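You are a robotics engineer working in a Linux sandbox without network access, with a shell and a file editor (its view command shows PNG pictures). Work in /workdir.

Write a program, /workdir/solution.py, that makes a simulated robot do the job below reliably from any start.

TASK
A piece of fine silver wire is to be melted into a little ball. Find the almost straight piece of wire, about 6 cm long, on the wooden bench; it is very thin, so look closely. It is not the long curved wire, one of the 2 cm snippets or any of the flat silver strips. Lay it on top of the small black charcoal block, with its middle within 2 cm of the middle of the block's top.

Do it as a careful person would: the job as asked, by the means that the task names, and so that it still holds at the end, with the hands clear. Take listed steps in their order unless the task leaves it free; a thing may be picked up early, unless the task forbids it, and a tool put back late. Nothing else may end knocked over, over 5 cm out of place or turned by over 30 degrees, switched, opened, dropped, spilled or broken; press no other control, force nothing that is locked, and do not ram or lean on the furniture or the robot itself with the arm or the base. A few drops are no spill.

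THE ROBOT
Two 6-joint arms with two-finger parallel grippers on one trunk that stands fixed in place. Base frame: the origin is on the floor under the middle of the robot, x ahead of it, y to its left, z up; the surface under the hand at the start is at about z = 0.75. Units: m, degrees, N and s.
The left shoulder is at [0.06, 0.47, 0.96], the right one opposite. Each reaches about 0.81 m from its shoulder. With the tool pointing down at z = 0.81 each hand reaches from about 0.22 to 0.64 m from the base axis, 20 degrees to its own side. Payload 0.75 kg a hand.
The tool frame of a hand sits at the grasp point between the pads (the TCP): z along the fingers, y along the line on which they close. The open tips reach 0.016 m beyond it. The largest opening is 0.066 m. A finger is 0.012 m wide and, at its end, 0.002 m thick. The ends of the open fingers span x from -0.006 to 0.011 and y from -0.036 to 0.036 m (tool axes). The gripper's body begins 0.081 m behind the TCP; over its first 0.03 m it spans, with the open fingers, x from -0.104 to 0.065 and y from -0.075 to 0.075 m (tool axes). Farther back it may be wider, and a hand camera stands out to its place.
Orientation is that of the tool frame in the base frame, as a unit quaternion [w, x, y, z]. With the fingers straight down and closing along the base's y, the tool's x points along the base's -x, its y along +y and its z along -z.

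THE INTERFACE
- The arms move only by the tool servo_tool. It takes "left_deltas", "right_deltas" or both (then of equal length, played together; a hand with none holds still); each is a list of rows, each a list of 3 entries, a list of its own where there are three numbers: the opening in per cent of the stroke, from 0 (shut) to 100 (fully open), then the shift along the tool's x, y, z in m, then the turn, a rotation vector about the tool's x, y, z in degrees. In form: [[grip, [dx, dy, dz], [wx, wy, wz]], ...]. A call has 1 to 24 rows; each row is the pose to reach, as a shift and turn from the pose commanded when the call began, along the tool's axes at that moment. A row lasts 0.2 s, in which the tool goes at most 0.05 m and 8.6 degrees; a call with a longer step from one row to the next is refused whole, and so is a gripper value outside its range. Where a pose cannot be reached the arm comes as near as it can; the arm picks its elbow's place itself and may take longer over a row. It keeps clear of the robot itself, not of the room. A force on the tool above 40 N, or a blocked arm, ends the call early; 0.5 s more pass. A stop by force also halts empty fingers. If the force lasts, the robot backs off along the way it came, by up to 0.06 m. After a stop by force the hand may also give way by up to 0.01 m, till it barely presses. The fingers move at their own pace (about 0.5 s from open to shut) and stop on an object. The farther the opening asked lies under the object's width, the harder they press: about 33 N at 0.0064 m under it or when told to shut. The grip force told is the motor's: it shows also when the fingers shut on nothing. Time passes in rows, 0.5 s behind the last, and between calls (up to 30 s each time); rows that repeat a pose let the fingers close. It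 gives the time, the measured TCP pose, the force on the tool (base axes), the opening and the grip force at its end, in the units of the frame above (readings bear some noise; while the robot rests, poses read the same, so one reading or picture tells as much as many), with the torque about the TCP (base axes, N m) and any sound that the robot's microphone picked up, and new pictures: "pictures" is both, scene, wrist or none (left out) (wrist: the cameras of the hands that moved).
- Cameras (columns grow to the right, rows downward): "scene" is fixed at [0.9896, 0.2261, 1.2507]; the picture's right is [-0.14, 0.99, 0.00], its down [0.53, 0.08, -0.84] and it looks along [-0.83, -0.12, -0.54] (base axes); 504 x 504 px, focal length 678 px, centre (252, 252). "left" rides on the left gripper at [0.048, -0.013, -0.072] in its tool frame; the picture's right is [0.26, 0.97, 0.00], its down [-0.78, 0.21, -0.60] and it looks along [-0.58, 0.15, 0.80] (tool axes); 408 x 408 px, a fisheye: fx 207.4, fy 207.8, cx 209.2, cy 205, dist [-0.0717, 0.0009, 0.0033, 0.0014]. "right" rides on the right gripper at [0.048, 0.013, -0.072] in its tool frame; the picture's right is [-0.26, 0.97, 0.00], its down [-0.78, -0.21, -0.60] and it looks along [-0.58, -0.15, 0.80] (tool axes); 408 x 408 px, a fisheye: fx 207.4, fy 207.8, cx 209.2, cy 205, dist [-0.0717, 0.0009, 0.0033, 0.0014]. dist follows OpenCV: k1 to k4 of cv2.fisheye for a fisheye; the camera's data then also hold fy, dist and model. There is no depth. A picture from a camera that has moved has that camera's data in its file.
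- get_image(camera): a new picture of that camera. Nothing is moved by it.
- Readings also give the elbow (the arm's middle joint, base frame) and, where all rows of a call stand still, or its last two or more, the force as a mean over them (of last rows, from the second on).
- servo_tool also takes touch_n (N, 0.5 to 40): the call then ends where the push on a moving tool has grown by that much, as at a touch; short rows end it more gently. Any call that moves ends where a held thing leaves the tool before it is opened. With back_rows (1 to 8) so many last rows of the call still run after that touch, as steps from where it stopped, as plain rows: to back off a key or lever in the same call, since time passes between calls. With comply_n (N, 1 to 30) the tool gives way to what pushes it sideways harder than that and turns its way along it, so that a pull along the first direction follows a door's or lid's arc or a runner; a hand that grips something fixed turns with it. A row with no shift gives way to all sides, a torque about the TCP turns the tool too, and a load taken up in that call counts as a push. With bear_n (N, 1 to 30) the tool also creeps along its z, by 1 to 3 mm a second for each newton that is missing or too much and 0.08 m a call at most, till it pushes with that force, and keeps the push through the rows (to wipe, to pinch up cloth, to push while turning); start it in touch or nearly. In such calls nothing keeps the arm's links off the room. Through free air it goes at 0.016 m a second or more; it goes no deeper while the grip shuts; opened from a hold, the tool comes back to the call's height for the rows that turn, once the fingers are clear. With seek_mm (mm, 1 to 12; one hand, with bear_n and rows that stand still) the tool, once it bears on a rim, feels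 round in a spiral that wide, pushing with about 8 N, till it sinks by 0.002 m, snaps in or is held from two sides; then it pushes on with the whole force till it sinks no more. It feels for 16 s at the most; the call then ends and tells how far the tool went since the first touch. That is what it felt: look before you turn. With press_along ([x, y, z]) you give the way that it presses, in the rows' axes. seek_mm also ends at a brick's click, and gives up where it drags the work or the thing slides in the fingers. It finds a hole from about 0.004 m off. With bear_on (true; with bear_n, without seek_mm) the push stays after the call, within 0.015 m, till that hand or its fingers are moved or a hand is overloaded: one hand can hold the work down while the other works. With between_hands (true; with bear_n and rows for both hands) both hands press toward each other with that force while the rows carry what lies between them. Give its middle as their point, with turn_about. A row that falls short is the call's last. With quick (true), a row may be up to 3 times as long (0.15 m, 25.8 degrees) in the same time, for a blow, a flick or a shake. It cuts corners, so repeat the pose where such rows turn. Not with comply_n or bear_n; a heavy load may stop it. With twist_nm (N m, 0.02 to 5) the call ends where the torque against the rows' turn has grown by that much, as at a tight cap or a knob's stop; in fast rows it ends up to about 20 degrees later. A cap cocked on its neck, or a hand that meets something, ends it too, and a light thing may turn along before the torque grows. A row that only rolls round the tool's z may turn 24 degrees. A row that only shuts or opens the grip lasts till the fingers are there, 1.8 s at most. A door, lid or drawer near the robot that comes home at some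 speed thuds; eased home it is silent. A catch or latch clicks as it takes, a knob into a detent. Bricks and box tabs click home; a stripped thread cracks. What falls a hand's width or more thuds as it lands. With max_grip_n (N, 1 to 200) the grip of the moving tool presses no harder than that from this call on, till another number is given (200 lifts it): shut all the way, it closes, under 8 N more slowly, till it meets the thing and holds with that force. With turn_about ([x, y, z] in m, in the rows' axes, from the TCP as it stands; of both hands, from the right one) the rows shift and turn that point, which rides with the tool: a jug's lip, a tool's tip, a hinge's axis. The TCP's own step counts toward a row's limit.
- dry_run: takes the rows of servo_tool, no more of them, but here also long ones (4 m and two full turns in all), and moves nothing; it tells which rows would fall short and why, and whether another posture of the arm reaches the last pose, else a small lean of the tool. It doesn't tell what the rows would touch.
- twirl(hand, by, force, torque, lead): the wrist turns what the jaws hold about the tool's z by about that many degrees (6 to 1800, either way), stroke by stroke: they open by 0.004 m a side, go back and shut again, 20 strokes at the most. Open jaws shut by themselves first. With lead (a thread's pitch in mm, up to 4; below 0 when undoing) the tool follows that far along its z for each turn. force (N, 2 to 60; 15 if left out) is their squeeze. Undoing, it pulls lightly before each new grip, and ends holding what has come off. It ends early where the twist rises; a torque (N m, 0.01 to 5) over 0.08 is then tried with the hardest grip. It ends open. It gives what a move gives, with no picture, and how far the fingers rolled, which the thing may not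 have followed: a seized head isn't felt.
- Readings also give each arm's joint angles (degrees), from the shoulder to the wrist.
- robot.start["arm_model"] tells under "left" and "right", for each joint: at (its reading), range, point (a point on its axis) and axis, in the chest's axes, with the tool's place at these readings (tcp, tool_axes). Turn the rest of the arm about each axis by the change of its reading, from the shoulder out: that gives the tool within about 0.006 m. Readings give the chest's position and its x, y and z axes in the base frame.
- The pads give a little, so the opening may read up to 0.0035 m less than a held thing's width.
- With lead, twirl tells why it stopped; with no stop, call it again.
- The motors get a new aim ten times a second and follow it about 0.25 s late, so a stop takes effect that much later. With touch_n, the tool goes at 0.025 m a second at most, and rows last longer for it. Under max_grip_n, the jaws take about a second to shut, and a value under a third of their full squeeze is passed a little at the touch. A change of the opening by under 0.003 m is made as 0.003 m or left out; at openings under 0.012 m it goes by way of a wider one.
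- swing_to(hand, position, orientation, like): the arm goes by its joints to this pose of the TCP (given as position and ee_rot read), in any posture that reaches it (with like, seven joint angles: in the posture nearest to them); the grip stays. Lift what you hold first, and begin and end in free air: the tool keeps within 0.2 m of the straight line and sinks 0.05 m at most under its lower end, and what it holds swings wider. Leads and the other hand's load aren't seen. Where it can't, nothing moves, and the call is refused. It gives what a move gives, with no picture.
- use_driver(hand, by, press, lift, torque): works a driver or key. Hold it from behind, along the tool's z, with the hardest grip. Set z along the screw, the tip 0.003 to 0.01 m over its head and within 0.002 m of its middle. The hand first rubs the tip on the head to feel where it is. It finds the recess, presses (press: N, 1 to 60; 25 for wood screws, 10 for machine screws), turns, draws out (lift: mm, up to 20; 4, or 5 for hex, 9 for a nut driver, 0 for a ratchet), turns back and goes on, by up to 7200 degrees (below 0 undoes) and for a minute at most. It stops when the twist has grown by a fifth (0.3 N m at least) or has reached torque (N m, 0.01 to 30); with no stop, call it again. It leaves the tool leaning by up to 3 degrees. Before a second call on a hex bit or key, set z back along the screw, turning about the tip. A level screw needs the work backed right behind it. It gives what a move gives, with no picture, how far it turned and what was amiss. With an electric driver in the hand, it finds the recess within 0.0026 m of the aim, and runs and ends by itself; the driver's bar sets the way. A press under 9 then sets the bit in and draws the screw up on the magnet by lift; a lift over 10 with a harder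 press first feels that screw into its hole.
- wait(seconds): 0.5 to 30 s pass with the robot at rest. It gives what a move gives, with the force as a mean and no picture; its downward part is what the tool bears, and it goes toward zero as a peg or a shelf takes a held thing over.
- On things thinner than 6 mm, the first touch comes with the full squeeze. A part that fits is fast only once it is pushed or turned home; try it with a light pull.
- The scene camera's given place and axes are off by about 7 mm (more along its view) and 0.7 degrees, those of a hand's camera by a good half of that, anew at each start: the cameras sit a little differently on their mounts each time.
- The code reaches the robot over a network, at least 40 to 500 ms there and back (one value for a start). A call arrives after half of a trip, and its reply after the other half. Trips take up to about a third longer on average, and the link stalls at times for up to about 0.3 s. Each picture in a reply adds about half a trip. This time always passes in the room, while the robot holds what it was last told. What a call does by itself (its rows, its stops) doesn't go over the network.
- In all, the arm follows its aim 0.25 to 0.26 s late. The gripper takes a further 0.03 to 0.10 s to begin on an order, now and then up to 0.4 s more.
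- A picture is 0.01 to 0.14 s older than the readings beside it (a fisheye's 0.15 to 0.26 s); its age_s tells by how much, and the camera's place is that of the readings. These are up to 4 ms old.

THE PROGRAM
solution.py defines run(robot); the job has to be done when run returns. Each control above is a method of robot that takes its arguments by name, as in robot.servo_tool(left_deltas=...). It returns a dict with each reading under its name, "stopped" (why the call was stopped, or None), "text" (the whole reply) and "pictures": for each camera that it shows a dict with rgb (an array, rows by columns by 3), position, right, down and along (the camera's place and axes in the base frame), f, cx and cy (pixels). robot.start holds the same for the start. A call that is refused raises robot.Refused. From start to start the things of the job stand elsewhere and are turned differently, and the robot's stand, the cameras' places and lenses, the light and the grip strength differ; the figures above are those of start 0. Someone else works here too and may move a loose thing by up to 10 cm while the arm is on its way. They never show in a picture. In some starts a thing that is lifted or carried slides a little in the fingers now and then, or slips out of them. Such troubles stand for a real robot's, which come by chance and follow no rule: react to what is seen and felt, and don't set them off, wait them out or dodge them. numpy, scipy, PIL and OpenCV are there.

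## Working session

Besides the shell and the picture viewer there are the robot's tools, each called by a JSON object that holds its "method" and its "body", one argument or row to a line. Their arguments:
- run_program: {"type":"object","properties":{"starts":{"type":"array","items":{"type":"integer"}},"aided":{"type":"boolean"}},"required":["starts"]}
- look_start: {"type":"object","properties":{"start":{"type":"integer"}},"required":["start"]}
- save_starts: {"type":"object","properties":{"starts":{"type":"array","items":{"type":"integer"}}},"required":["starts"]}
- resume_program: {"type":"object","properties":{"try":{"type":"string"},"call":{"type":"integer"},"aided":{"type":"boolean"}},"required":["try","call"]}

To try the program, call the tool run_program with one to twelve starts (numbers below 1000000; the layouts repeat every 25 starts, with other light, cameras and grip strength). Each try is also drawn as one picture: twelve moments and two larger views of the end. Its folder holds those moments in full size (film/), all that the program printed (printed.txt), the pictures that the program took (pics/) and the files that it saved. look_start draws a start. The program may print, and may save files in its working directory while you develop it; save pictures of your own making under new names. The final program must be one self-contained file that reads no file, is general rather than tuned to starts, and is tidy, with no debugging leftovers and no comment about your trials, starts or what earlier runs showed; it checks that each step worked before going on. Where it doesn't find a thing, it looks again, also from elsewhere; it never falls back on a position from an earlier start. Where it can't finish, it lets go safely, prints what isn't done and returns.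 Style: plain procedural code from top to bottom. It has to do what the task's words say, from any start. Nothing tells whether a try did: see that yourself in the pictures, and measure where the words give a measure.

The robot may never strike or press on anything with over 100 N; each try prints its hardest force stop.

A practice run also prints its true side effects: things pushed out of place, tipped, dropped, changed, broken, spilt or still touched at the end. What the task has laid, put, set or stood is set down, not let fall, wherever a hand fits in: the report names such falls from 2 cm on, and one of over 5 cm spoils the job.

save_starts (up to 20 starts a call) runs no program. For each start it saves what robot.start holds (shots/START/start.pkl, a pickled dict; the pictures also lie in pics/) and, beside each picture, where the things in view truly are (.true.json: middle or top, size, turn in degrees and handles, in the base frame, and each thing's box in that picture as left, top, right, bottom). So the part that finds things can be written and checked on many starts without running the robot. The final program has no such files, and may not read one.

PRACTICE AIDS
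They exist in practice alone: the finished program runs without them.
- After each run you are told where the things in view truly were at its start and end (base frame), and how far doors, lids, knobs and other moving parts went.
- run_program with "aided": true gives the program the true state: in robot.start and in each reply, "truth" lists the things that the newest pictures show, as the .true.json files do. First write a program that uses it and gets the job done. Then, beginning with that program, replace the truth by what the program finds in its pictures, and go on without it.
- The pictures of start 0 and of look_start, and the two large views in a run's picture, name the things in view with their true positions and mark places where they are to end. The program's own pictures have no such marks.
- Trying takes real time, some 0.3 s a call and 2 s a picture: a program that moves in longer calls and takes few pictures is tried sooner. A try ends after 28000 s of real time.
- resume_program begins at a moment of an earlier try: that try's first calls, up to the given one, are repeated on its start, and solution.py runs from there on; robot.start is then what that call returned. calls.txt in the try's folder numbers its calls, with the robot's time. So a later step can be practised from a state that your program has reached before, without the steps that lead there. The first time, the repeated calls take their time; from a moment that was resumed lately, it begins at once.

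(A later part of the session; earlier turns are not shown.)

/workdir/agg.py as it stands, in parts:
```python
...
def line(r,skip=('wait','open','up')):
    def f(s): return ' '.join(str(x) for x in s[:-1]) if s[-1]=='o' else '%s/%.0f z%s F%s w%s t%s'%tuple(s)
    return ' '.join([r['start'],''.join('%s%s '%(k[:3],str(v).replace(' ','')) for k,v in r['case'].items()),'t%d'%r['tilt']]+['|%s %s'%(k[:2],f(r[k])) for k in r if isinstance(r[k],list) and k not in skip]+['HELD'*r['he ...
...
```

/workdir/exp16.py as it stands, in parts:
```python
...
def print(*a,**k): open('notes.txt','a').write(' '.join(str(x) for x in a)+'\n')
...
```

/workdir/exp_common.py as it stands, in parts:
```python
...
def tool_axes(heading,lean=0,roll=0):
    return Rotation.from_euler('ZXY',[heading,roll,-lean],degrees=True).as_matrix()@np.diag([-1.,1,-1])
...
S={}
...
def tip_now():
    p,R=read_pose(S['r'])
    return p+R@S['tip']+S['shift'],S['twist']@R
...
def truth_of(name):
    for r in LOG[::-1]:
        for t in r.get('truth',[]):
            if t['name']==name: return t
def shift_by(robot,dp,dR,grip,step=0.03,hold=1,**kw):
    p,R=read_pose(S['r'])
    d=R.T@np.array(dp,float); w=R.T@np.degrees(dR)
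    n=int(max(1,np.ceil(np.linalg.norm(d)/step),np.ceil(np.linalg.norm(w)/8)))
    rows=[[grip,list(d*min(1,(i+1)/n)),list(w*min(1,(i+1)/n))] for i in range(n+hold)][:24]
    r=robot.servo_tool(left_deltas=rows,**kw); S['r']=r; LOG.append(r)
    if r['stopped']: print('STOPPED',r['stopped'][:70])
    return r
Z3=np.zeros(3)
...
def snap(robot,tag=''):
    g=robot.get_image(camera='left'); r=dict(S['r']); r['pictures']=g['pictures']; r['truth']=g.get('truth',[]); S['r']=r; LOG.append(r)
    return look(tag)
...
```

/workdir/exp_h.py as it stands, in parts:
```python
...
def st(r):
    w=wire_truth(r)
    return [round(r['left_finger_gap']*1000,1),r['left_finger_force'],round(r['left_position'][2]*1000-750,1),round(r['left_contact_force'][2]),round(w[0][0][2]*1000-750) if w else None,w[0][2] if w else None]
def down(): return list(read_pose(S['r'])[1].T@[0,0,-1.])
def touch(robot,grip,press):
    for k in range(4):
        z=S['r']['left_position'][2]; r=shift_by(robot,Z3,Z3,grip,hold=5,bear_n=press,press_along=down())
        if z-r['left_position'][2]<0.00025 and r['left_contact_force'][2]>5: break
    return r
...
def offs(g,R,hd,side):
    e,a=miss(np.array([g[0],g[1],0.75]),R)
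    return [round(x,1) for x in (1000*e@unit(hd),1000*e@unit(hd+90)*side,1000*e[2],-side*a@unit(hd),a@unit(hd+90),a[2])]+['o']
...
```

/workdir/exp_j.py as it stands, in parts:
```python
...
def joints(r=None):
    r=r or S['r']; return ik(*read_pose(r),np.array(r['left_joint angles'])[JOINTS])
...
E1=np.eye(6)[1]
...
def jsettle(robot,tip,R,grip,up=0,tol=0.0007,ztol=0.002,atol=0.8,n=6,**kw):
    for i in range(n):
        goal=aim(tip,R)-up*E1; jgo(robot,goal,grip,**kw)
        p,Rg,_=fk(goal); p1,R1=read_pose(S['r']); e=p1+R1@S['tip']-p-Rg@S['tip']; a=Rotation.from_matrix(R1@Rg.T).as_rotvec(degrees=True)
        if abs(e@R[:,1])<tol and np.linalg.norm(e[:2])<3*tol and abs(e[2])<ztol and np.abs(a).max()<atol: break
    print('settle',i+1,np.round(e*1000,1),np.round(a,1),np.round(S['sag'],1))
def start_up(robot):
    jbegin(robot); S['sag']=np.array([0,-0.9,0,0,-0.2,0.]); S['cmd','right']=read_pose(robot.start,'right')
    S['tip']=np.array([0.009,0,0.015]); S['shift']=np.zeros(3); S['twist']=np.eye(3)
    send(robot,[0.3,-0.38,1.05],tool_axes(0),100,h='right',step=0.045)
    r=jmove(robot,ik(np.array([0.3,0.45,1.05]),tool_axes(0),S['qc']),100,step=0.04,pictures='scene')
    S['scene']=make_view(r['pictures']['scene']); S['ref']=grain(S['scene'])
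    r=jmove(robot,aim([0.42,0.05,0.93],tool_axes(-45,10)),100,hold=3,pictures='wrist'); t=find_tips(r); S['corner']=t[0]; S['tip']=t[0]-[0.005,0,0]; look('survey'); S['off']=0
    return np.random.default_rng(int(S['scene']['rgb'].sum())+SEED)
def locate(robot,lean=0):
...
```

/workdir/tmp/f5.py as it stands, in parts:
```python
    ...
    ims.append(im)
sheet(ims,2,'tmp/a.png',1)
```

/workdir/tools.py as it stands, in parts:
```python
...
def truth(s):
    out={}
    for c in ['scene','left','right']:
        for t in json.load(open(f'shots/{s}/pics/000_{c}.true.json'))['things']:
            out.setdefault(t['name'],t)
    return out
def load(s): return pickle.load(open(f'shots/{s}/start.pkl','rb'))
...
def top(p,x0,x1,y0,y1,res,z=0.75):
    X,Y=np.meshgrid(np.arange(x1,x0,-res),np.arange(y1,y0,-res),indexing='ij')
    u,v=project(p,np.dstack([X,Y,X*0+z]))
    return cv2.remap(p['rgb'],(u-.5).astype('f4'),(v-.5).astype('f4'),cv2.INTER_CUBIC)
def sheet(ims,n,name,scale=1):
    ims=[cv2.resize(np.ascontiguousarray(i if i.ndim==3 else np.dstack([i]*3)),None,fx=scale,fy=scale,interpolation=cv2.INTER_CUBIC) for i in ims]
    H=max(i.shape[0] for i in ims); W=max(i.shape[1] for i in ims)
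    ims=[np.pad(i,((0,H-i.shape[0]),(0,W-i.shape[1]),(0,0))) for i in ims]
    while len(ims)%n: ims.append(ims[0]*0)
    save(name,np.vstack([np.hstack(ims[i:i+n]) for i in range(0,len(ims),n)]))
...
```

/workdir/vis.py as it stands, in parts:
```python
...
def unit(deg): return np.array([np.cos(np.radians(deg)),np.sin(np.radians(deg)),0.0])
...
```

```bash
cd /workdir; cat exp_common.py exp_h.py exp_j.py; cat exp25.py; cat tools.py
```

```text
import pickle
LOG=[]
def read_pose(r,h='left'):
    w,x,y,z=r[h+'_ee_rot']
    return np.array(r[h+'_position'],float), Rotation.from_quat([x,y,z,w]).as_matrix()
def tool_axes(heading,lean=0,roll=0):
    return Rotation.from_euler('ZXY',[heading,roll,-lean],degrees=True).as_matrix()@np.diag([-1.,1,-1])
def find_tips(r):
    v=make_view(r['pictures']['left']); p,R=read_pose(r)
    v['at']=R.T@(v['at']-p); v['axes']=R.T@v['axes']
    lum=v['rgb'].astype('f4').mean(2); out=[]
    for k,a1,a2 in ((-1,171,93),(1,116,30.5)):
        c=project(v,np.array([0.009,k*0.033,0.015]))
        U,V=np.meshgrid(np.arange(-22,22.1,.5)+c[0],np.arange(-22,22.1,.5)+c[1])
        g=lambda o: cv2.remap(lum,(U+o[0]).astype('f4'),(V+o[1]).astype('f4'),cv2.INTER_LINEAR)
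        es=[]
        for a,sgn in ((a1,1),(a2,-1)):
            d=unit(a)[:2]; n=unit(a+90*sgn)[:2]
            es.append(np.maximum(sum(g(d*t+n)-g(d*t-n) for t in range(2,14))/12,0))
        s=np.sqrt(es[0]*es[1]); i=np.unravel_index(s.argmax(),s.shape); out.append((s[i],np.array([U[i],V[i]])))
    f=least_squares(lambda x:np.concatenate([project(v,x+[0,k*0.033,0])-b[1] for k,b in zip((-1,1),out)]),[0.009,0,0.015],x_scale=.001)
    return f.x,np.abs(f.fun).max(),min(o[0] for o in out)
S={}
def send(robot,p,R,grip,h='left',step=0.03,hold=1,n=1,**kw):
    p0,R0=S['cmd',h]; p=np.array(p,float)
    d=R0.T@(p-p0); w=Rotation.from_matrix(R0.T@R).as_rotvec(degrees=True)
    n=int(max(n,np.ceil(np.linalg.norm(d)/step),np.ceil(np.linalg.norm(w)/7)))
    rows=[[grip,list(d*min(1,(i+1)/n)),list(w*min(1,(i+1)/n))] for i in range(n+hold)]
    r=robot.servo_tool(**{h+'_deltas':rows},**kw)
    S['cmd',h]=(p,R); S['r']=r; LOG.append(r)
    if r['stopped']: print('STOPPED',r['stopped']); S['cmd',h]=read_pose(r,h)
    return r
def tip_now():
    p,R=read_pose(S['r'])
    return p+R@S['tip']+S['shift'],S['twist']@R
def look(tag=''):
    r=S['r']; v=make_view(r['pictures']['left']); p,R=read_pose(r)
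    tip=p+R@S['tip']; at=v['at']; axes=v['axes']
    v['at']=tip+S['shift']+S['twist']@(at-tip); v['axes']=S['twist']@axes
    w=register(v,S['ref'],(35,12,5,3) if not S.get('reg') else (14,5,3))
    if w is None: print('no registration'); return v
    S['reg']=True
    S['twist']=w['axes']@axes.T; S['shift']=w['at']+S['twist']@(tip-at)-tip
    r['view']=dict(at=w['at'],axes=w['axes']); r['tag']=tag
    if tag=='survey': print('look',tag,w['agree'],w['tried'],'shift',np.round(S['shift']*1000,1),'twist',np.round(Rotation.from_matrix(S['twist']).as_rotvec(degrees=True),1),'tip',np.round(tip_now()[0],4))
    return w
def goto(robot,tip,R,grip,rel=False,**kw):
    Rr=S['twist'].T@R; pr=np.array(tip)-S['shift']-Rr@S['tip']
    if rel:
        p,R1=read_pose(S['r']); pc,Rc=S['cmd','left']
        pr=pc+pr-p; Rr=Rr@R1.T@Rc
    return send(robot,pr,Rr,grip,**kw)
def begin(robot):
    r=robot.start; LOG.append(r); S['r']=r
    for h in ('left','right'): S['cmd',h]=read_pose(r,h)
    S['tip']=np.array([0.009,0,0.015]); S['shift']=np.zeros(3); S['twist']=np.eye(3)
    send(robot,[0.3,-0.38,1.05],tool_axes(0),100,h='right',step=0.045)
    r=send(robot,[0.3,0.45,1.05],tool_axes(0),100,step=0.045,pictures='scene')
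    S['scene']=make_view(r['pictures']['scene']); S['ref']=grain(S['scene'])
def truth_of(name):
    for r in LOG[::-1]:
        for t in r.get('truth',[]):
            if t['name']==name: return t
def shift_by(robot,dp,dR,grip,step=0.03,hold=1,**kw):
    p,R=read_pose(S['r'])
    d=R.T@np.array(dp,float); w=R.T@np.degrees(dR)
    n=int(max(1,np.ceil(np.linalg.norm(d)/step),np.ceil(np.linalg.norm(w)/8)))
    rows=[[grip,list(d*min(1,(i+1)/n)),list(w*min(1,(i+1)/n))] for i in range(n+hold)][:24]
    r=robot.servo_tool(left_deltas=rows,**kw); S['r']=r; LOG.append(r)
    if r['stopped']: print('STOPPED',r['stopped'][:70])
    return r
Z3=np.zeros(3)
def toward(robot,tip,R,grip,**kw):
    Rr=S['twist'].T@R; pr=np.array(tip)-S['shift']-Rr@S['tip']; p,R1=read_pose(S['r'])
    return shift_by(robot,pr-p,Rotation.from_matrix(Rr@R1.T).as_rotvec(),grip,**kw)
def miss(tip,R):
    t,Rt=tip_now(); return t-tip,Rotation.from_matrix(Rt@R.T).as_rotvec(degrees=True)
def settle(robot,tip,R,grip,tol=0.001,ztol=0.003,atol=0.8,n=6,**kw):
    for i in range(n):
        toward(robot,tip,R,grip,**kw); e,a=miss(tip,R)
        if abs(e@R[:,1])<tol and np.linalg.norm(e[:2])<3*tol and abs(e[2])<ztol and np.abs(a).max()<atol: break
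    if i==n-1: print('  settle',i+1,np.round(e*1000,1),np.round(a,1))
def snap(robot,tag=''):
    g=robot.get_image(camera='left'); r=dict(S['r']); r['pictures']=g['pictures']; r['truth']=g.get('truth',[]); S['r']=r; LOG.append(r)
    return look(tag)
def wire_truth(r):
    return [(t['centre'],t['yaw'],t['tilt'],t['foot_top_z']) for t in r.get('truth',[]) if t['name']=='short silver wire']
def run(robot):
    try: trial(robot)
    finally: pickle.dump(LOG,open('log.pkl','wb'))
import json
def st(r):
    w=wire_truth(r)
    return [round(r['left_finger_gap']*1000,1),r['left_finger_force'],round(r['left_position'][2]*1000-750,1),round(r['left_contact_force'][2]),round(w[0][0][2]*1000-750) if w else None,w[0][2] if w else None]
def down(): return list(read_pose(S['r'])[1].T@[0,0,-1.])
def touch(robot,grip,press):
    for k in range(4):
        z=S['r']['left_position'][2]; r=shift_by(robot,Z3,Z3,grip,hold=5,bear_n=press,press_along=down())
        if z-r['left_position'][2]<0.00025 and r['left_contact_force'][2]>5: break
    return r
def note(**a): open('res.txt','a').write(json.dumps(a,default=lambda x:x.tolist() if hasattr(x,'tolist') else float(x))+'\n')
def print(*a,**k): open('notes.txt','a').write(' '.join(str(x) for x in a)+'\n')
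def play(robot,rows,**kw):
    """rows of (grip, world shift of the tip, world rotvec rad)"""
    p,R=read_pose(S['r']); arm=R@S['tip']
    out=[[g,list(R.T@(np.array(d,float)+arm-turn(w)@arm)),list(R.T@np.degrees(w))] for g,d,w in rows]
    r=robot.servo_tool(left_deltas=out,**kw); S['r']=r; LOG.append(r)
    if r['stopped']: print('STOPPED',r['stopped'][:70])
    return r
def offs(g,R,hd,side):
    e,a=miss(np.array([g[0],g[1],0.75]),R)
    return [round(x,1) for x in (1000*e@unit(hd),1000*e@unit(hd+90)*side,1000*e[2],-side*a@unit(hd),a@unit(hd+90),a[2])]+['o']
def start_up(robot):
    begin(robot)
    r=toward(robot,[0.42,0.05,0.93],tool_axes(-45,10),100,hold=3,pictures='wrist'); t=find_tips(r); S['corner']=t[0]; S['tip']=t[0]-[0.005,0,0]; look('survey'); S['off']=0
    return np.random.default_rng(int(S['scene']['rgb'].sum())+SEED)
def locate(robot,lean=0):
    t=truth_of('short silver wire'); c=np.array(t['centre'],float); flipped=t['tilt']>90
    hd=(t['yaw']+(-23.5 if flipped else 23.5)+150)%180-150
    at=c+S['off']
    toward(robot,[at[0],at[1],0.80],tool_axes(hd,lean),60,max_grip_n=200)
    settle(robot,[at[0],at[1],0.78],tool_axes(hd,lean),60,tol=0.005,ztol=0.006,atol=4); v=snap(robot,'hover')
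    w=wire_candidates(v,at,0.055,1,hd+np.arange(-8,9,1.))[0]
    if w['score']<0.3 or np.linalg.norm(w['at']-at)>0.035: note(end='no wire'); return
    S['off']=w['at']-c; w['tilt']=t['tilt']
    return w
def finish(robot,out,g,R):
    wt=wire_truth(S['r']); held=bool(wt and wt[0][0][2]>0.757)
    if held:
        r=robot.wait(seconds=3); S['r']=dict(S['r'],**r); out['wait']=st(r)
        settle(robot,[g[0],g[1],0.757],R,0,step=0.005,tol=0.003,atol=3)
        touch(robot,0,1)
        r=shift_by(robot,Z3,Z3,9,hold=1,max_grip_n=200); out['open']=st(r)
        r=shift_by(robot,[0,0,0.04],Z3,9,step=0.01,hold=1)
    r=shift_by(robot,Z3,Z3,60,hold=0)
    if not wire_truth(r):
        r=robot.get_image(camera='left'); LOG.append(r)
    lost=not wire_truth(r) or wire_truth(r)[0][0][2]<0.7
    note(held=held,lost=bool(lost),**out)
    for x in LOG[40:-3]: x.pop('pictures',None)
    return lost
JOINTS=[0,1,3,4,5,6]
def fk(q):
    M=S['model']; R=np.eye(3); t=np.zeros(3); A=[];P=[]
    for j,x in zip(JOINTS,q):
        a=np.array(M['axis'][j]); a=a/np.linalg.norm(a); p=np.array(M['point'][j]); A.append(R@a); P.append(R@p+t)
        Rj=turn(a*np.radians(x-M['at'][j])); t=t+R@(p-Rj@p); R=R@Rj
    tcp=R@np.array(M['tcp'])+t
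    return tcp+S['chest'],R@Rotation.from_matrix(np.array(M['tool_axes']).T).as_matrix(),np.radians(np.array([np.r_[np.cross(a,tcp-p),a] for a,p in zip(A,P)]).T)
def ik(p,R,q):
    q=np.array(q,float)
    for _ in range(12):
        p1,R1,J=fk(q); d=np.linalg.solve(J,np.r_[p-p1,Rotation.from_matrix(R@R1.T).as_rotvec()]); q+=d*min(1,20/(np.abs(d).max()+1e-9))
    return q
def joints(r=None):
    r=r or S['r']; return ik(*read_pose(r),np.array(r['left_joint angles'])[JOINTS])
def jplay(robot,rows,**kw):
    """rows of (grip, joint vector) relative to S['qc']"""
    p0,R0,_=fk(S['qc']); out=[]
    for g,q in rows:
        p,R,_=fk(q); out.append([g,list(R0.T@(p-p0)),list(Rotation.from_matrix(R0.T@R).as_rotvec(degrees=True))])
    r=robot.servo_tool(left_deltas=out,**kw); S['r']=r; LOG.append(r); S['qc']=np.array(rows[-1][1],float)
    if r['stopped']: print('STOPPED',r['stopped'][:70]); S['qc']=joints()
    return r
def jmove(robot,q,grip,step=0.03,hold=1,**kw):
    p0,R0,_=fk(S['qc']); p,R,_=fk(q)
    n=int(max(1,np.ceil(np.linalg.norm(p-p0)/step),np.ceil(np.linalg.norm(Rotation.from_matrix(R0.T@R).as_rotvec(degrees=True))/6)))
    return jplay(robot,[(grip,S['qc']+(q-S['qc'])*min(1,(i+1)/n)) for i in range(n+hold)],**kw)
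def jbegin(robot):
    r=robot.start; S['model']=r['arm_model']['left']; S['chest']=np.array(r['chest position']); S['r']=r; S['qc']=joints(r); LOG.append(r)
BAND=np.array([0.3,2.4,0.7,0.5,0.7,0.5])
E1=np.eye(6)[1]
def aim(tip,R):
    Rr=S['twist'].T@R; return ik(np.array(tip)-S['shift']-Rr@S['tip'],Rr,S['qc'])
def jgo(robot,goal,grip,dead=0.12,**kw):
    q=joints(); e=goal-q; way=np.sign(e); move=np.abs(e)>dead*np.array([0.5,1,1,1.5,1.5,3])
    cmd=np.where(move,goal+S['sag']+way*BAND/2,S['qc'])
    r=jmove(robot,cmd,grip,**kw); q1=joints()
    went=move&((q1-q)*way>0.3); short=move&~went
    S['sag']=np.where(went|short,S['sag']+np.where(went,0.8,0.7)*(goal-q1),S['sag'])
    return r
def jsettle(robot,tip,R,grip,up=0,tol=0.0007,ztol=0.002,atol=0.8,n=6,**kw):
    for i in range(n):
        goal=aim(tip,R)-up*E1; jgo(robot,goal,grip,**kw)
        p,Rg,_=fk(goal); p1,R1=read_pose(S['r']); e=p1+R1@S['tip']-p-Rg@S['tip']; a=Rotation.from_matrix(R1@Rg.T).as_rotvec(degrees=True)
        if abs(e@R[:,1])<tol and np.linalg.norm(e[:2])<3*tol and abs(e[2])<ztol and np.abs(a).max()<atol: break
    print('settle',i+1,np.round(e*1000,1),np.round(a,1),np.round(S['sag'],1))
def start_up(robot):
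    jbegin(robot); S['sag']=np.array([0,-0.9,0,0,-0.2,0.]); S['cmd','right']=read_pose(robot.start,'right')
    S['tip']=np.array([0.009,0,0.015]); S['shift']=np.zeros(3); S['twist']=np.eye(3)
    send(robot,[0.3,-0.38,1.05],tool_axes(0),100,h='right',step=0.045)
    r=jmove(robot,ik(np.array([0.3,0.45,1.05]),tool_axes(0),S['qc']),100,step=0.04,pictures='scene')
    S['scene']=make_view(r['pictures']['scene']); S['ref']=grain(S['scene'])
    r=jmove(robot,aim([0.42,0.05,0.93],tool_axes(-45,10)),100,hold=3,pictures='wrist'); t=find_tips(r); S['corner']=t[0]; S['tip']=t[0]-[0.005,0,0]; look('survey'); S['off']=0
    return np.random.default_rng(int(S['scene']['rgb'].sum())+SEED)
def locate(robot,lean=0):
    t=truth_of('short silver wire'); c=np.array(t['centre'],float); flipped=t['tilt']>90
    hd=(t['yaw']+(-23.5 if flipped else 23.5)+150)%180-150
    at=c+S['off']
    jgo(robot,aim([at[0],at[1],0.80],tool_axes(hd,lean)),60)
    jgo(robot,aim([at[0],at[1],0.78],tool_axes(hd,lean)),60); v=snap(robot,'hover')
    w=wire_candidates(v,at,0.055,1,hd+np.arange(-8,9,1.))[0]
    if w['score']<0.3 or np.linalg.norm(w['at']-at)>0.035: note(end='no wire'); return
    S['off']=w['at']-c; w['tilt']=t['tilt']
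    return w
def rise(robot,dz,grip,**kw):
    t,R=tip_now(); return jgo(robot,aim(t+[0,0,dz],R),grip,dead=0.3,**kw)
def finish(robot,out,g,R):
    wt=wire_truth(S['r']); held=bool(wt and wt[0][0][2]>0.757)
    if held:
        r=robot.wait(seconds=3); S['r']=dict(S['r'],**r); out['wait']=st(r)
        jgo(robot,aim([g[0],g[1],0.757],R),0,step=0.005); jmove(robot,S['qc']+E1*1.1,0,step=0.003)
        r=jmove(robot,S['qc'],9,hold=1); out['open']=st(r)
        r=rise(robot,0.03,9,step=0.01)
    r=jmove(robot,S['qc'],60,hold=0)
    if not wire_truth(r):
        r=robot.get_image(camera='left'); LOG.append(r)
    lost=not wire_truth(r) or wire_truth(r)[0][0][2]<0.7
    note(held=held,lost=bool(lost),**out)
    for x in LOG[40:-3]: x.pop('pictures',None)
    return lost
def wire_state():
    t=truth_of('short silver wire'); return np.array(t['centre'],float),t['yaw'],t['tilt']
def trial(robot):
    rng=start_up(robot)
    w=locate(robot); at,hd,s=w['at'],w['heading'],w['side']
    h=hd+90
    for G,press in CASES:
        w=locate(robot); at,hd,s=w['at'],w['heading'],w['side']; h=hd+90; R=tool_axes(h)
        g=at+s*0.001*unit(hd+90); g[2]=0.751
        jsettle(robot,g+[0,0,0.012],R,G,tol=0.002,step=0.01); snap(robot,'low')
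        jsettle(robot,g+[0,0,0.004],R,G,tol=0.002,step=0.005)
        r=touch(robot,G,press); print('G',G,'press',press,'land',st(r),offs(g,R,hd,s))
        for a,b,c in [(-15,0,0),(-15,0,0),(15,0,0),(15,0,0),(0,-12,0),(0,-12,0),(0,12,0),(0,12,0),(0,0,25),(0,0,-25)]:
            t0,R0=tip_now(); c0,y0,_=wire_state()
            W=np.radians([0,0,c]); arm=read_pose(S['r'])[1]@S['tip']
            r=shift_by(robot,(a*unit(hd)+b*s*unit(hd+90))/1000+arm-turn(W)@arm,W,G,step=0.003,hold=2,bear_n=press,press_along=down())
            t1,R1=tip_now(); c1,y1,tl=wire_state(); f=lambda d:'%.0f,%.0f'%(1000*d@unit(hd),1000*s*d@unit(hd+90))
            print('  ',(a,b,c),'tip',f(t1-t0),'%.0f'%Rotation.from_matrix(R1@R0.T).as_rotvec(degrees=True)[2],'wire',f(c1-c0),y1-y0,'t',tl,'z',st(r)[2],'F',np.round(r['left_contact_force']).tolist())
        r=shift_by(robot,[0,0,0.04],Z3,G,step=0.01); S['qc']=joints()-S['sag']*0-E1*1.5
import json,pickle,numpy as np,cv2
def truth(s):
    out={}
    for c in ['scene','left','right']:
        for t in json.load(open(f'shots/{s}/pics/000_{c}.true.json'))['things']:
            out.setdefault(t['name'],t)
    return out
def load(s): return pickle.load(open(f'shots/{s}/start.pkl','rb'))
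def save(n,rgb): cv2.imwrite(n,np.ascontiguousarray(rgb[...,::-1]) if rgb.ndim==3 else rgb)
def project(p,P):
    P=np.asarray(P,float); d=P-p['position']
    x=d@p['right']; y=d@p['down']; z=d@p['along']
    if p.get('model')=='fisheye':
        r=np.hypot(x,y)+1e-12; th=np.arctan2(r,z); k=p['dist']; t2=th*th
        td=th*(1+t2*(k[0]+t2*(k[1]+t2*(k[2]+t2*k[3]))))
        return p['cx']+p['f']*td*x/r, p['cy']+p['fy']*td*y/r
    return p['cx']+p['f']*x/z, p['cy']+p.get('fy',p['f'])*y/z
def top(p,x0,x1,y0,y1,res,z=0.75):
    X,Y=np.meshgrid(np.arange(x1,x0,-res),np.arange(y1,y0,-res),indexing='ij')
    u,v=project(p,np.dstack([X,Y,X*0+z]))
    return cv2.remap(p['rgb'],(u-.5).astype('f4'),(v-.5).astype('f4'),cv2.INTER_CUBIC)
def sheet(ims,n,name,scale=1):
    ims=[cv2.resize(np.ascontiguousarray(i if i.ndim==3 else np.dstack([i]*3)),None,fx=scale,fy=scale,interpolation=cv2.INTER_CUBIC) for i in ims]
    H=max(i.shape[0] for i in ims); W=max(i.shape[1] for i in ims)
    ims=[np.pad(i,((0,H-i.shape[0]),(0,W-i.shape[1]),(0,0))) for i in ims]
    while len(ims)%n: ims.append(ims[0]*0)
    save(name,np.vstack([np.hstack(ims[i:i+n]) for i in range(0,len(ims),n)]))
def log(run): return pickle.load(open(f'runs/{run}/log.pkl','rb'))
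```

View /workdir/start0/pics/000_scene.png

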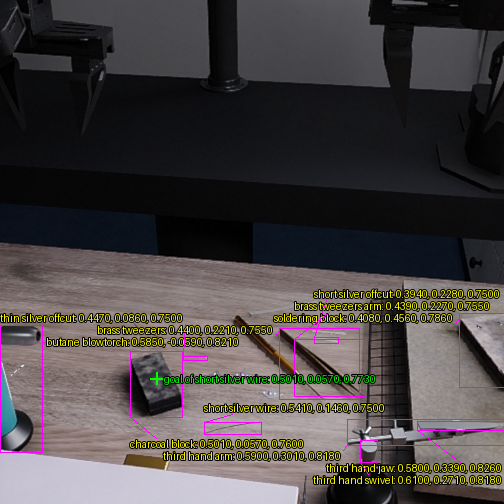

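```bash
cd /workdir; cat exp16.py; cat shots/0/pics/000_scene.true.json | python3 -c "
import json,sys
for t in json.load(sys.stdin)['things']: print({k:v for k,v in t.items() if k not in ('box',)})"; ls tmp | head -80
```

```text
import json
def st(r):
    w=wire_truth(r)
    return [round(r['left_finger_gap']*1000,1),r['left_finger_force'],round(r['left_position'][2]*1000-750,1),round(r['left_contact_force'][2]),round(w[0][0][2]*1000-750) if w else None,w[0][2] if w else None]
def down(): return list(read_pose(S['r'])[1].T@[0,0,-1.])
def touch(robot,grip,press):
    for k in range(4):
        z=S['r']['left_position'][2]; r=shift_by(robot,Z3,Z3,grip,hold=5,bear_n=press,press_along=down())
        if z-r['left_position'][2]<0.00025 and r['left_contact_force'][2]>5: break
    return r
def note(**a): open('res.txt','a').write(json.dumps(a,default=lambda x:x.tolist() if hasattr(x,'tolist') else float(x))+'\n')
def print(*a,**k): open('notes.txt','a').write(' '.join(str(x) for x in a)+'\n')
def edge_line(scene):
    lum=sample(scene,np.log(scene['rgb'].astype('f4').mean(2)+6),MAP); wood=sample(scene,scene['wood'].astype('f4'),MAP)
    P=[]
    for j in range(150,500,4):
        w=wood[:200,j]>0.5
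        run=np.convolve(w,np.ones(25),'valid')>=24
        if not run.any(): continue
        i=run.argmax()
        if i<6: continue
        g=np.gradient(lum[:,j]); k=i-4+g[i-4:i+4].argmax(); P.append(MAP[k,j,:2])
    P=np.array(P); f=least_squares(lambda x:x[0]+x[1]*P[:,1]-P[:,0],[np.median(P[:,0]),0],loss='cauchy',f_scale=0.001)
    return f.x
def wire_now():
    t=truth_of('short silver wire'); return np.array(t['centre'],float),(t['yaw']+(-23.5 if t['tilt']>90 else 23.5)+135)%180-135
def stroke(robot,ahead,deg,grip):
    c,h=wire_now(); t,R=tip_now(); e=c+S['off']-t; h+=S['dh']
    now=np.degrees(np.arctan2(-R[1,0],-R[0,0]))
    goal=t+unit(h)*(e@unit(h))*0.7-unit(h+90)*ahead
    Rg=tool_axes(now+deg); w=Rotation.from_matrix(Rg@R.T).as_rotvec(); w[:2]*=0.5
    arm=read_pose(S['r'])[1]@S['tip']
    d=goal-t+arm-turn(w)@arm; d[2]=0
    r=shift_by(robot,d,w,grip,step=0.003,hold=3,bear_n=1,press_along=down())
    c,h=wire_now(); t,R=tip_now(); e=c+S['off']-t
    print('stroke',np.round(d[:2]*1000),round(deg),'tip',np.round(t*1000,1),'tool %.1f'%np.degrees(np.arctan2(-R[1,0],-R[0,0])),'wire',c,h,'rel %.1f %.1f'%(1000*e@unit(h),1000*e@unit(h+90)),'gap',r['left_finger_gap'],np.round(r['left_contact_force']))
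def trial(robot):
    begin(robot)
    rng=np.random.default_rng(int(S['scene']['rgb'].sum())+SEED)
    r=toward(robot,[0.42,0.05,0.93],tool_axes(-45,10),100,hold=3,pictures='wrist'); t=find_tips(r); S['tip']=t[0]-[0.005,0,0]; look('survey')
    E=edge_line(S['scene']); edge=lambda y:E[0]+E[1]*y; print('edge',E)
    t=truth_of('short silver wire'); c=np.array(t['centre'],float); hd=t['yaw']+23.5
    toward(robot,[c[0],c[1],0.80],tool_axes(hd),60)
    settle(robot,[c[0],c[1],0.78],tool_axes(hd),60,tol=0.005,ztol=0.006,atol=4); v=snap(robot,'hover')
    w=wire_candidates(v,c,0.055,1,hd+np.arange(-8,9,1.))[0]; g=w['at']; dh=w['heading']-hd; hd=w['heading']; off=g-c
    R=tool_axes(hd)
    settle(robot,[g[0],g[1],0.765],R,9,step=0.01); snap(robot,'low')
    settle(robot,[g[0],g[1],0.755],R,9,step=0.005); touch(robot,9,1)
    S['dh']=dh; S['off']=off
    shift_by(robot,Z3,Z3,6,hold=2)
    for k in range(12):
        if wire_now()[1]+dh>-45: break
        stroke(robot,0,10,6)
    for k in range(30):
        c,h=wire_now(); left=c[0]+off[0]-edge(c[1])-0.0125
        if left<0.0015: break
        stroke(robot,min(0.015,left*0.9),0,6)
    for k in range(12):
        if wire_now()[1]+dh>-12: break
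        stroke(robot,0,10,6)
    snap(robot,'pushed')
    shift_by(robot,Z3,Z3,12,hold=2)
    shift_by(robot,[0,0,0.035],Z3,12,step=0.01)
    for n in range(TRIES):
        case=choose(rng,n,False)
        t=truth_of('short silver wire'); flipped=t['tilt']>90
        hd=(t['yaw']+dh+(-23.5 if flipped else 23.5)+90)%180-90; c=np.array(t['centre'])+off
        u=(c[0]-edge(c[1])+0.010)/np.cos(np.radians(hd))
        g=c-unit(hd)*u; R=tool_axes(hd)
        if u>0.030 or abs(hd)>30: note(end='far',u=u,hd=hd); return
        settle(robot,[g[0],g[1],0.765],R,18,step=0.01,max_grip_n=200); snap(robot,'over')
        r=shift_by(robot,Z3,Z3,18,hold=0)
        settle(robot,[g[0],g[1],0.75-case['deep']/1000],R,18,step=0.005,ztol=0.0015); r=S['r']
        out=dict(case=case,tilt=t['tilt'],u=round(u*1000),hd=round(hd),down=st(r))
        if case['pre']!=18: r=shift_by(robot,Z3,Z3,case['pre'],hold=2)
        r=shift_by(robot,Z3,Z3,0,hold=0,max_grip_n=case['force']); out['shut']=st(r)
        r=shift_by(robot,Z3,Z3,0,hold=3); out['stay']=st(r); p0=read_pose(r)
        r=shift_by(robot,[0,0,0.045],Z3,0,step=0.007,hold=0,pictures='wrist' if n<3 else 'none'); out['up']=st(r)
        wt=wire_truth(r); held=bool(wt and wt[0][0][2]>0.757)
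        if held:
            r=robot.wait(seconds=2); S['r']=dict(S['r'],**r); out['wait']=st(r)
            drop=wire_truth(r)[0][0][2]-0.751; z=tip_now()[0][2]-drop
            back=np.array([edge(g[1])-0.010,g[1],z])
            settle(robot,back+[0,0,0.008],tool_axes(0),0,step=0.005,tol=0.002,atol=3)
            settle(robot,back,tool_axes(0),0,step=0.005,tol=0.002,atol=3,ztol=0.0015); out['set']=st(S['r'])
            r=shift_by(robot,Z3,Z3,12,hold=1,max_grip_n=200); out['open']=st(r)
            r=shift_by(robot,[0,0,0.045],Z3,12,step=0.01,hold=1)
        r=shift_by(robot,Z3,Z3,18,hold=0)
        if not wire_truth(r):
            r=robot.get_image(camera='left'); LOG.append(r)
        lost=not wire_truth(r) or wire_truth(r)[0][0][2]<0.7
        note(held=held,lost=bool(lost),**out)
        if lost: return
        if n>3:
            for x in LOG[60:-3]: x.pop('pictures',None)
{'name': 'short silver wire', 'centre': [0.541, 0.146, 0.75], 'size': [0.054, 0.024, 0.001], 'yaw': -90.0, 'tilt': 0, 'foot_top_z': [0.75, 0.751]}
{'name': 'charcoal block', 'centre': [0.501, 0.057, 0.76], 'size': [0.07, 0.034, 0.02], 'yaw': 32.0, 'tilt': 0, 'foot_top_z': [0.75, 0.77]}
{'name': 'torch igniter button', 'centre': [0.585, -0.075, 0.897], 'handles': [[0.585, -0.075, 0.902]], 'moves': 'slides', 'axis': [0.0, 0.0, -1.0], 'now': -0.0, 'shut_open': [0.0, 0.005]}
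{'name': 'torch gas knob', 'centre': [0.585, -0.1, 0.875], 'handles': [[0.585, -0.101, 0.875]], 'moves': 'turns', 'axis': [0.0, -1.0, 0.0], 'pivot': [0.585, -0.094, 0.875], 'now': 0.0, 'shut_open': [0.0, 120.0]}
{'name': 'third hand jaw', 'centre': [0.58, 0.339, 0.826], 'moves': 'turns', 'axis': [0.96, 0.28, 0.0], 'pivot': [0.578, 0.346, 0.823], 'now': -0.0, 'shut_open': [0.0, 10.0]}
{'name': 'third hand arm', 'centre': [0.59, 0.301, 0.818], 'handles': [[0.584, 0.326, 0.819]], 'moves': 'turns', 'axis': [-0.96, -0.28, 0.0], 'pivot': [0.6, 0.269, 0.819], 'now': 0.0, 'shut_open': [-25.0, 50.0]}
{'name': 'third hand swivel', 'centre': [0.61, 0.271, 0.818], 'moves': 'turns', 'axis': [0.0, 0.0, 1.0], 'pivot': [0.61, 0.272, 0.816], 'now': 0.0, 'shut_open': [-80.0, 80.0]}
{'name': 'butane blowtorch', 'centre': [0.585, -0.059, 0.821], 'size': [0.093, 0.062, 0.143], 'yaw': -90.0, 'tilt': 0, 'foot_top_z': [0.75, 0.893]}
{'name': 'soldering block', 'centre': [0.408, 0.456, 0.786], 'size': [0.14, 0.1, 0.013], 'yaw': -69.0, 'tilt': 0, 'foot_top_z': [0.779, 0.792]}
{'name': 'narrow silver ring', 'centre': [0.515, -0.18, 0.756], 'size': [0.02, 0.02, 0.005], 'yaw': -90.0, 'tilt': 0, 'foot_top_z': [0.754, 0.759]}
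{'name': 'brass tweezers arm', 'centre': [0.439, 0.227, 0.755], 'moves': 'turns', 'axis': [0.0, 0.0, -1.0], 'pivot': [0.41, 0.193, 0.755], 'now': -0.0, 'shut_open': [0.0, 4.0]}
{'name': 'blackened silver ring', 'centre': [0.51, -0.212, 0.757], 'size': [0.02, 0.02, 0.007], 'yaw': -90.0, 'tilt': 0, 'foot_top_z': [0.754, 0.761]}
{'name': 'steel bench block', 'centre': [0.35, -0.3, 0.76], 'size': [0.1, 0.1, 0.02], 'yaw': -86.0, 'tilt': 0, 'foot_top_z': [0.75, 0.77]}
{'name': 'thin silver offcut', 'centre': [0.447, 0.086, 0.75], 'size': [0.026, 0.011, 0.0], 'yaw': -90.0, 'tilt': 0, 'foot_top_z': [0.75, 0.75]}
{'name': 'brass tweezers', 'centre': [0.44, 0.221, 0.755], 'size': [0.134, 0.006, 0.01], 'yaw': 46.0, 'tilt': 0, 'foot_top_z': [0.75, 0.76]}
{'name': 'short silver offcut', 'centre': [0.394, 0.228, 0.75], 'size': [0.028, 0.007, 0.0], 'yaw': -90.0, 'tilt': 0, 'foot_top_z': [0.75, 0.75]}
a.png
b.png
f1.py
f2.py
f3.py
f4.py
f5.py
m0.png
m1.png
m2.png
```

```bash
cd /workdir; cat > tmp/g1.py <<'E'
import sys; sys.path.insert(0,'.')
from tools import *
ims=[]
for s in range(15):
    d=load(s); p=d['pictures']['scene']; T=truth(s)
    x0,x1,y0,y1=0.22,0.68,-0.15,0.37; res=0.0013
    im=top(p,x0,x1,y0,y1,res).copy()
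    f=lambda P:(int((y1-P[1])/res),int((x1-P[0])/res))
    w=T.get('short silver wire')
    if w:
        c=np.array(w['centre'][:2]); h=np.radians(w['yaw']+23.5); u=np.array([np.cos(h),np.sin(h)])*0.029
        cv2.line(im,f(c-u),f(c+u),(255,0,0),1)
    cv2.putText(im,str(s),(5,20),0,0.7,(255,255,0),2)
    ims.append(im)
    print(s,w and (w['centre'],w['yaw']),T.get('charcoal block',{}).get('centre'),T.get('charcoal block',{}).get('yaw'),T.get('torch igniter button',{}).get('centre'))
sheet(ims,4,'tmp/a.png')
E
python3 tmp/g1.py
```

```text
0 ([0.541, 0.146, 0.75], -90.0) [0.501, 0.057, 0.76] 32.0 [0.585, -0.075, 0.897]
1 None [0.568, 0.169, 0.76] 11.0 [0.585, -0.075, 0.897]
2 ([0.354, 0.12, 0.75], -90.0) [0.488, 0.017, 0.76] -32.0 [0.585, -0.075, 0.897]
3 ([0.345, -0.005, 0.75], -90.0) [0.613, 0.098, 0.76] 179.0 [0.585, -0.075, 0.897]
4 None [0.593, 0.199, 0.76] -160.0 None
5 None [0.529, 0.084, 0.76] -25.0 None
6 ([0.437, 0.131, 0.75], -90.0) [0.522, 0.137, 0.76] 95.0 [0.585, -0.075, 0.897]
7 ([0.337, 0.201, 0.75], -90.0) [0.495, 0.158, 0.76] 25.0 None
8 ([0.518, 0.155, 0.75], -90.0) [0.606, 0.094, 0.76] -169.0 [0.585, -0.075, 0.897]
9 ([0.52, 0.035, 0.75], -90.0) [0.595, 0.082, 0.76] -176.0 [0.585, -0.025, 0.897]
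10 ([0.404, 0.121, 0.75], -90.0) [0.537, 0.136, 0.76] -84.0 [0.585, -0.025, 0.897]
11 ([0.446, 0.06, 0.75], -90.0) [0.578, 0.056, 0.76] 2.0 [0.585, -0.075, 0.897]
12 ([0.406, 0.024, 0.751], -89.0) [0.457, 0.107, 0.76] -120.0 [0.585, -0.025, 0.897]
13 ([0.422, 0.091, 0.75], -90.0) [0.629, 0.174, 0.76] -11.0 [0.635, -0.025, 0.897]
14 None [0.557, 0.162, 0.76] -11.0 [0.585, -0.075, 0.897]
```

View /workdir/tmp/a.png

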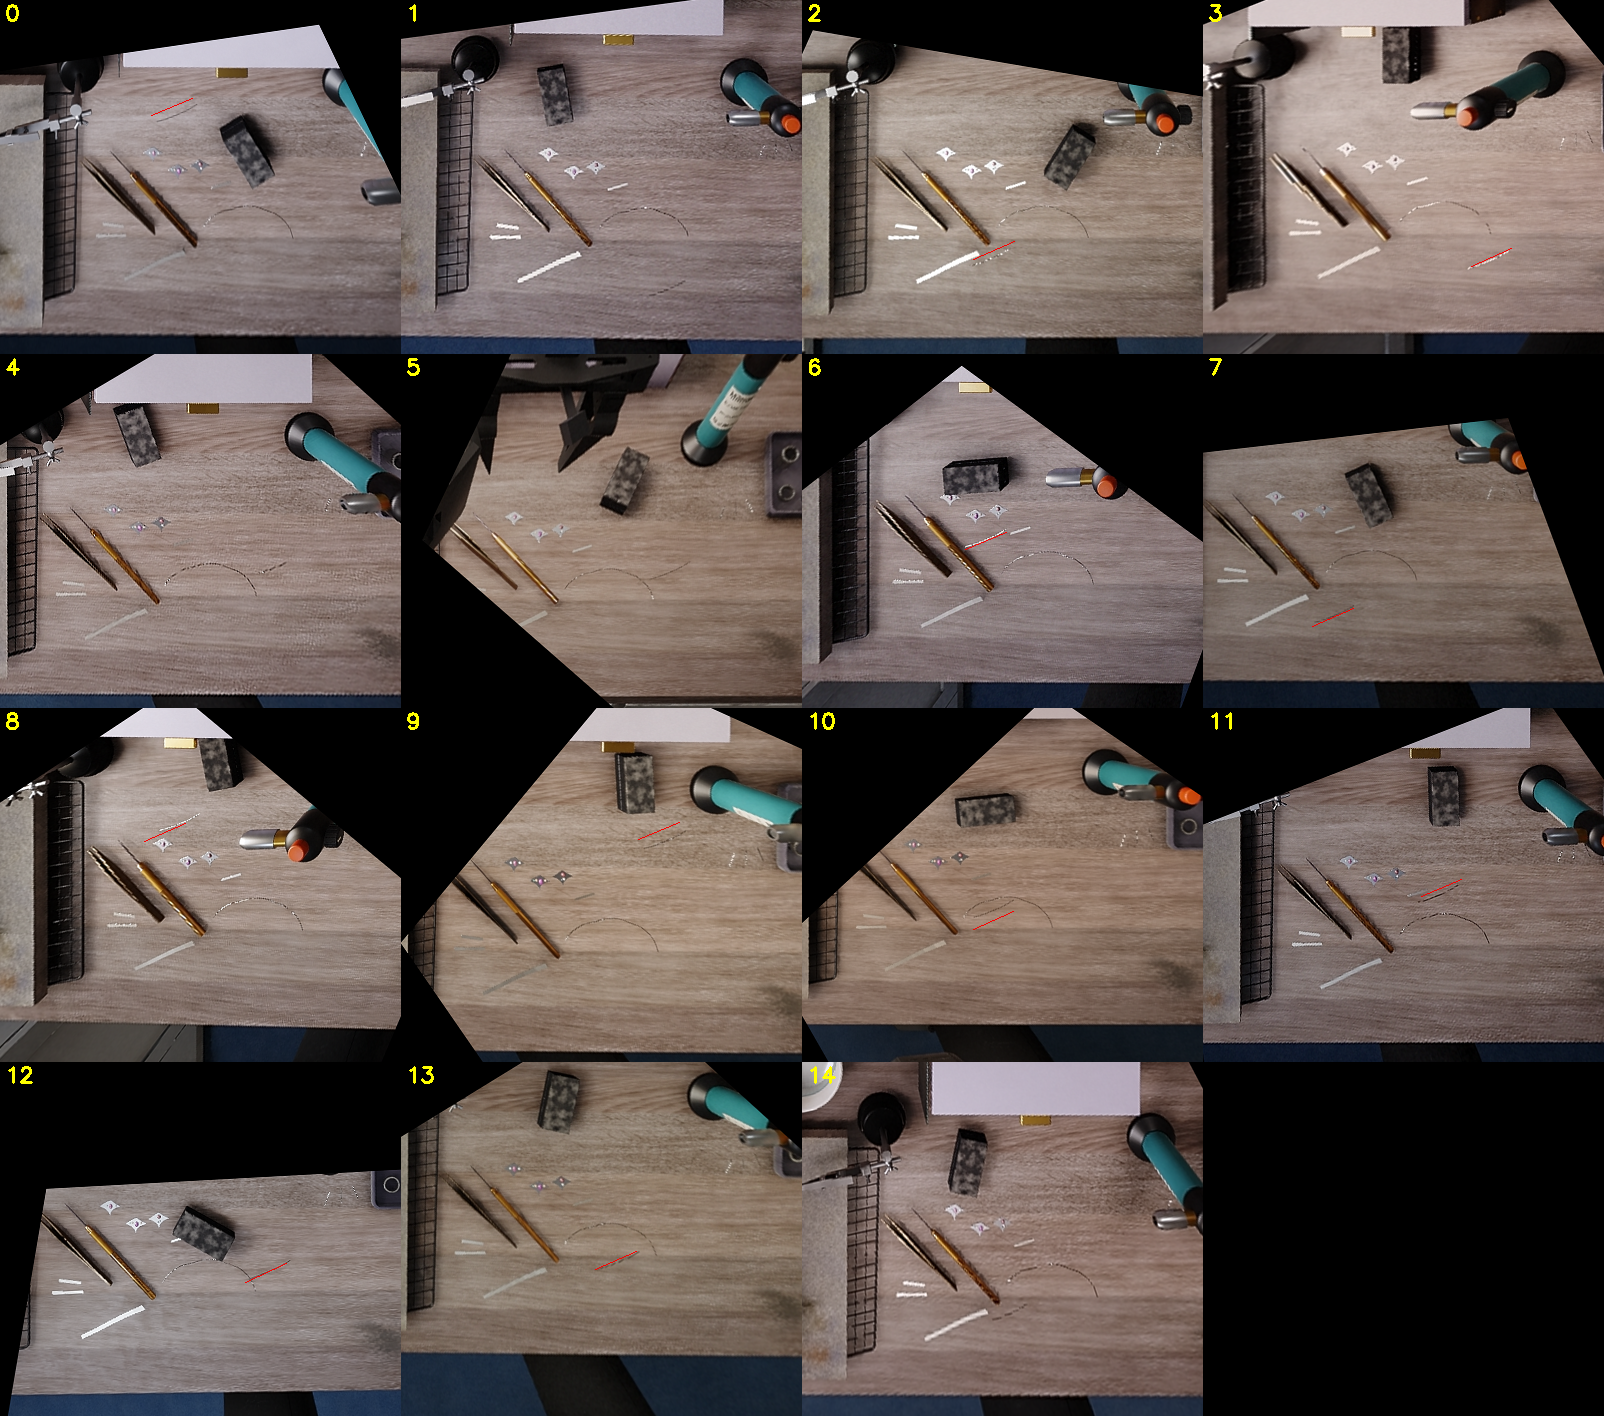

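```bash
cd /workdir; cat cases.py; cat > exp26.py <<'E'
def wire_state():
    t=truth_of('short silver wire'); return np.array(t['centre'],float),t['yaw'],t['tilt']
def trial(robot):
    rng=start_up(robot); home=None
    for G,press,step in CASES:
        w=locate(robot)
        if w is None: return
        at,hd,s=w['at'],w['heading'],w['side']; h=hd+90; R=tool_axes(h)
        if home is None: home=np.array([0.325,at[1]-0.01,0.75])+[S['off'][0],0,0]
        g=at+s*0.0008*unit(hd+90); g[2]=0.751
        jsettle(robot,g+[0,0,0.012],R,G,tol=0.002,step=0.01); snap(robot,'low')
        jsettle(robot,g+[0,0,0.004],R,G,tol=0.002,step=0.005)
        r=touch(robot,G,press); print('G',G,'press',press,'step',step,'land',st(r),offs(g,R,hd,s))
        c00,y00,_=wire_state(); t00,R00=tip_now()
        for a,b in [(30,0),(-30,0),(30,0),(0,-20),(0,20),(0,-20),(0,0)]:
            t0,R0=tip_now(); c0,y0,_=wire_state()
            goal=home+(a*unit(-66)+b*unit(24))/1000; d=goal-t0; d[2]=0
            d*=min(1,21*step/np.linalg.norm(d))
            r=shift_by(robot,d,Z3,G,step=step,hold=2,bear_n=press,press_along=down())
            t1,R1=tip_now(); c1,y1,tl=wire_state(); f=lambda d:'%.0f,%.0f'%(1000*d@unit(hd),1000*s*d@unit(hd+90))
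            e=Rotation.from_matrix(R1@R.T).as_rotvec(degrees=True)
            print('  cmd',f(d),'tip',f(t1-t0),'rot %.1f %.1f %.1f'%(e@unit(hd),e@unit(hd+90),e[2]),'slip',f(c1-c00-t1+t00),y1-y00,'t',tl,'z',st(r)[2],'F',np.round(r['left_contact_force']).astype(int).tolist())
            if c1[2]<0.74: return
            if abs((c1-c00-t1+t00)@unit(hd+90))>0.004: break
        c0=wire_state()[0]
        r=shift_by(robot,[0,0,0.04],Z3,G,step=0.01); S['qc']=joints()-E1*1.5
        print('  lift',np.round((wire_state()[0]-c0)*1000),wire_state()[1:])
E
cat > cases.py <<'E'
SEED=0
CASES=[(45,6,0.003),(45,2,0.003),(30,4,0.003),(60,4,0.003),(45,4,0.006)]
E
cat vis.py exp_common.py exp_h.py exp_j.py cases.py exp26.py > solution.py
```

```text
SEED=3; CASES=[(45,2),(20,2),(45,6)]
```

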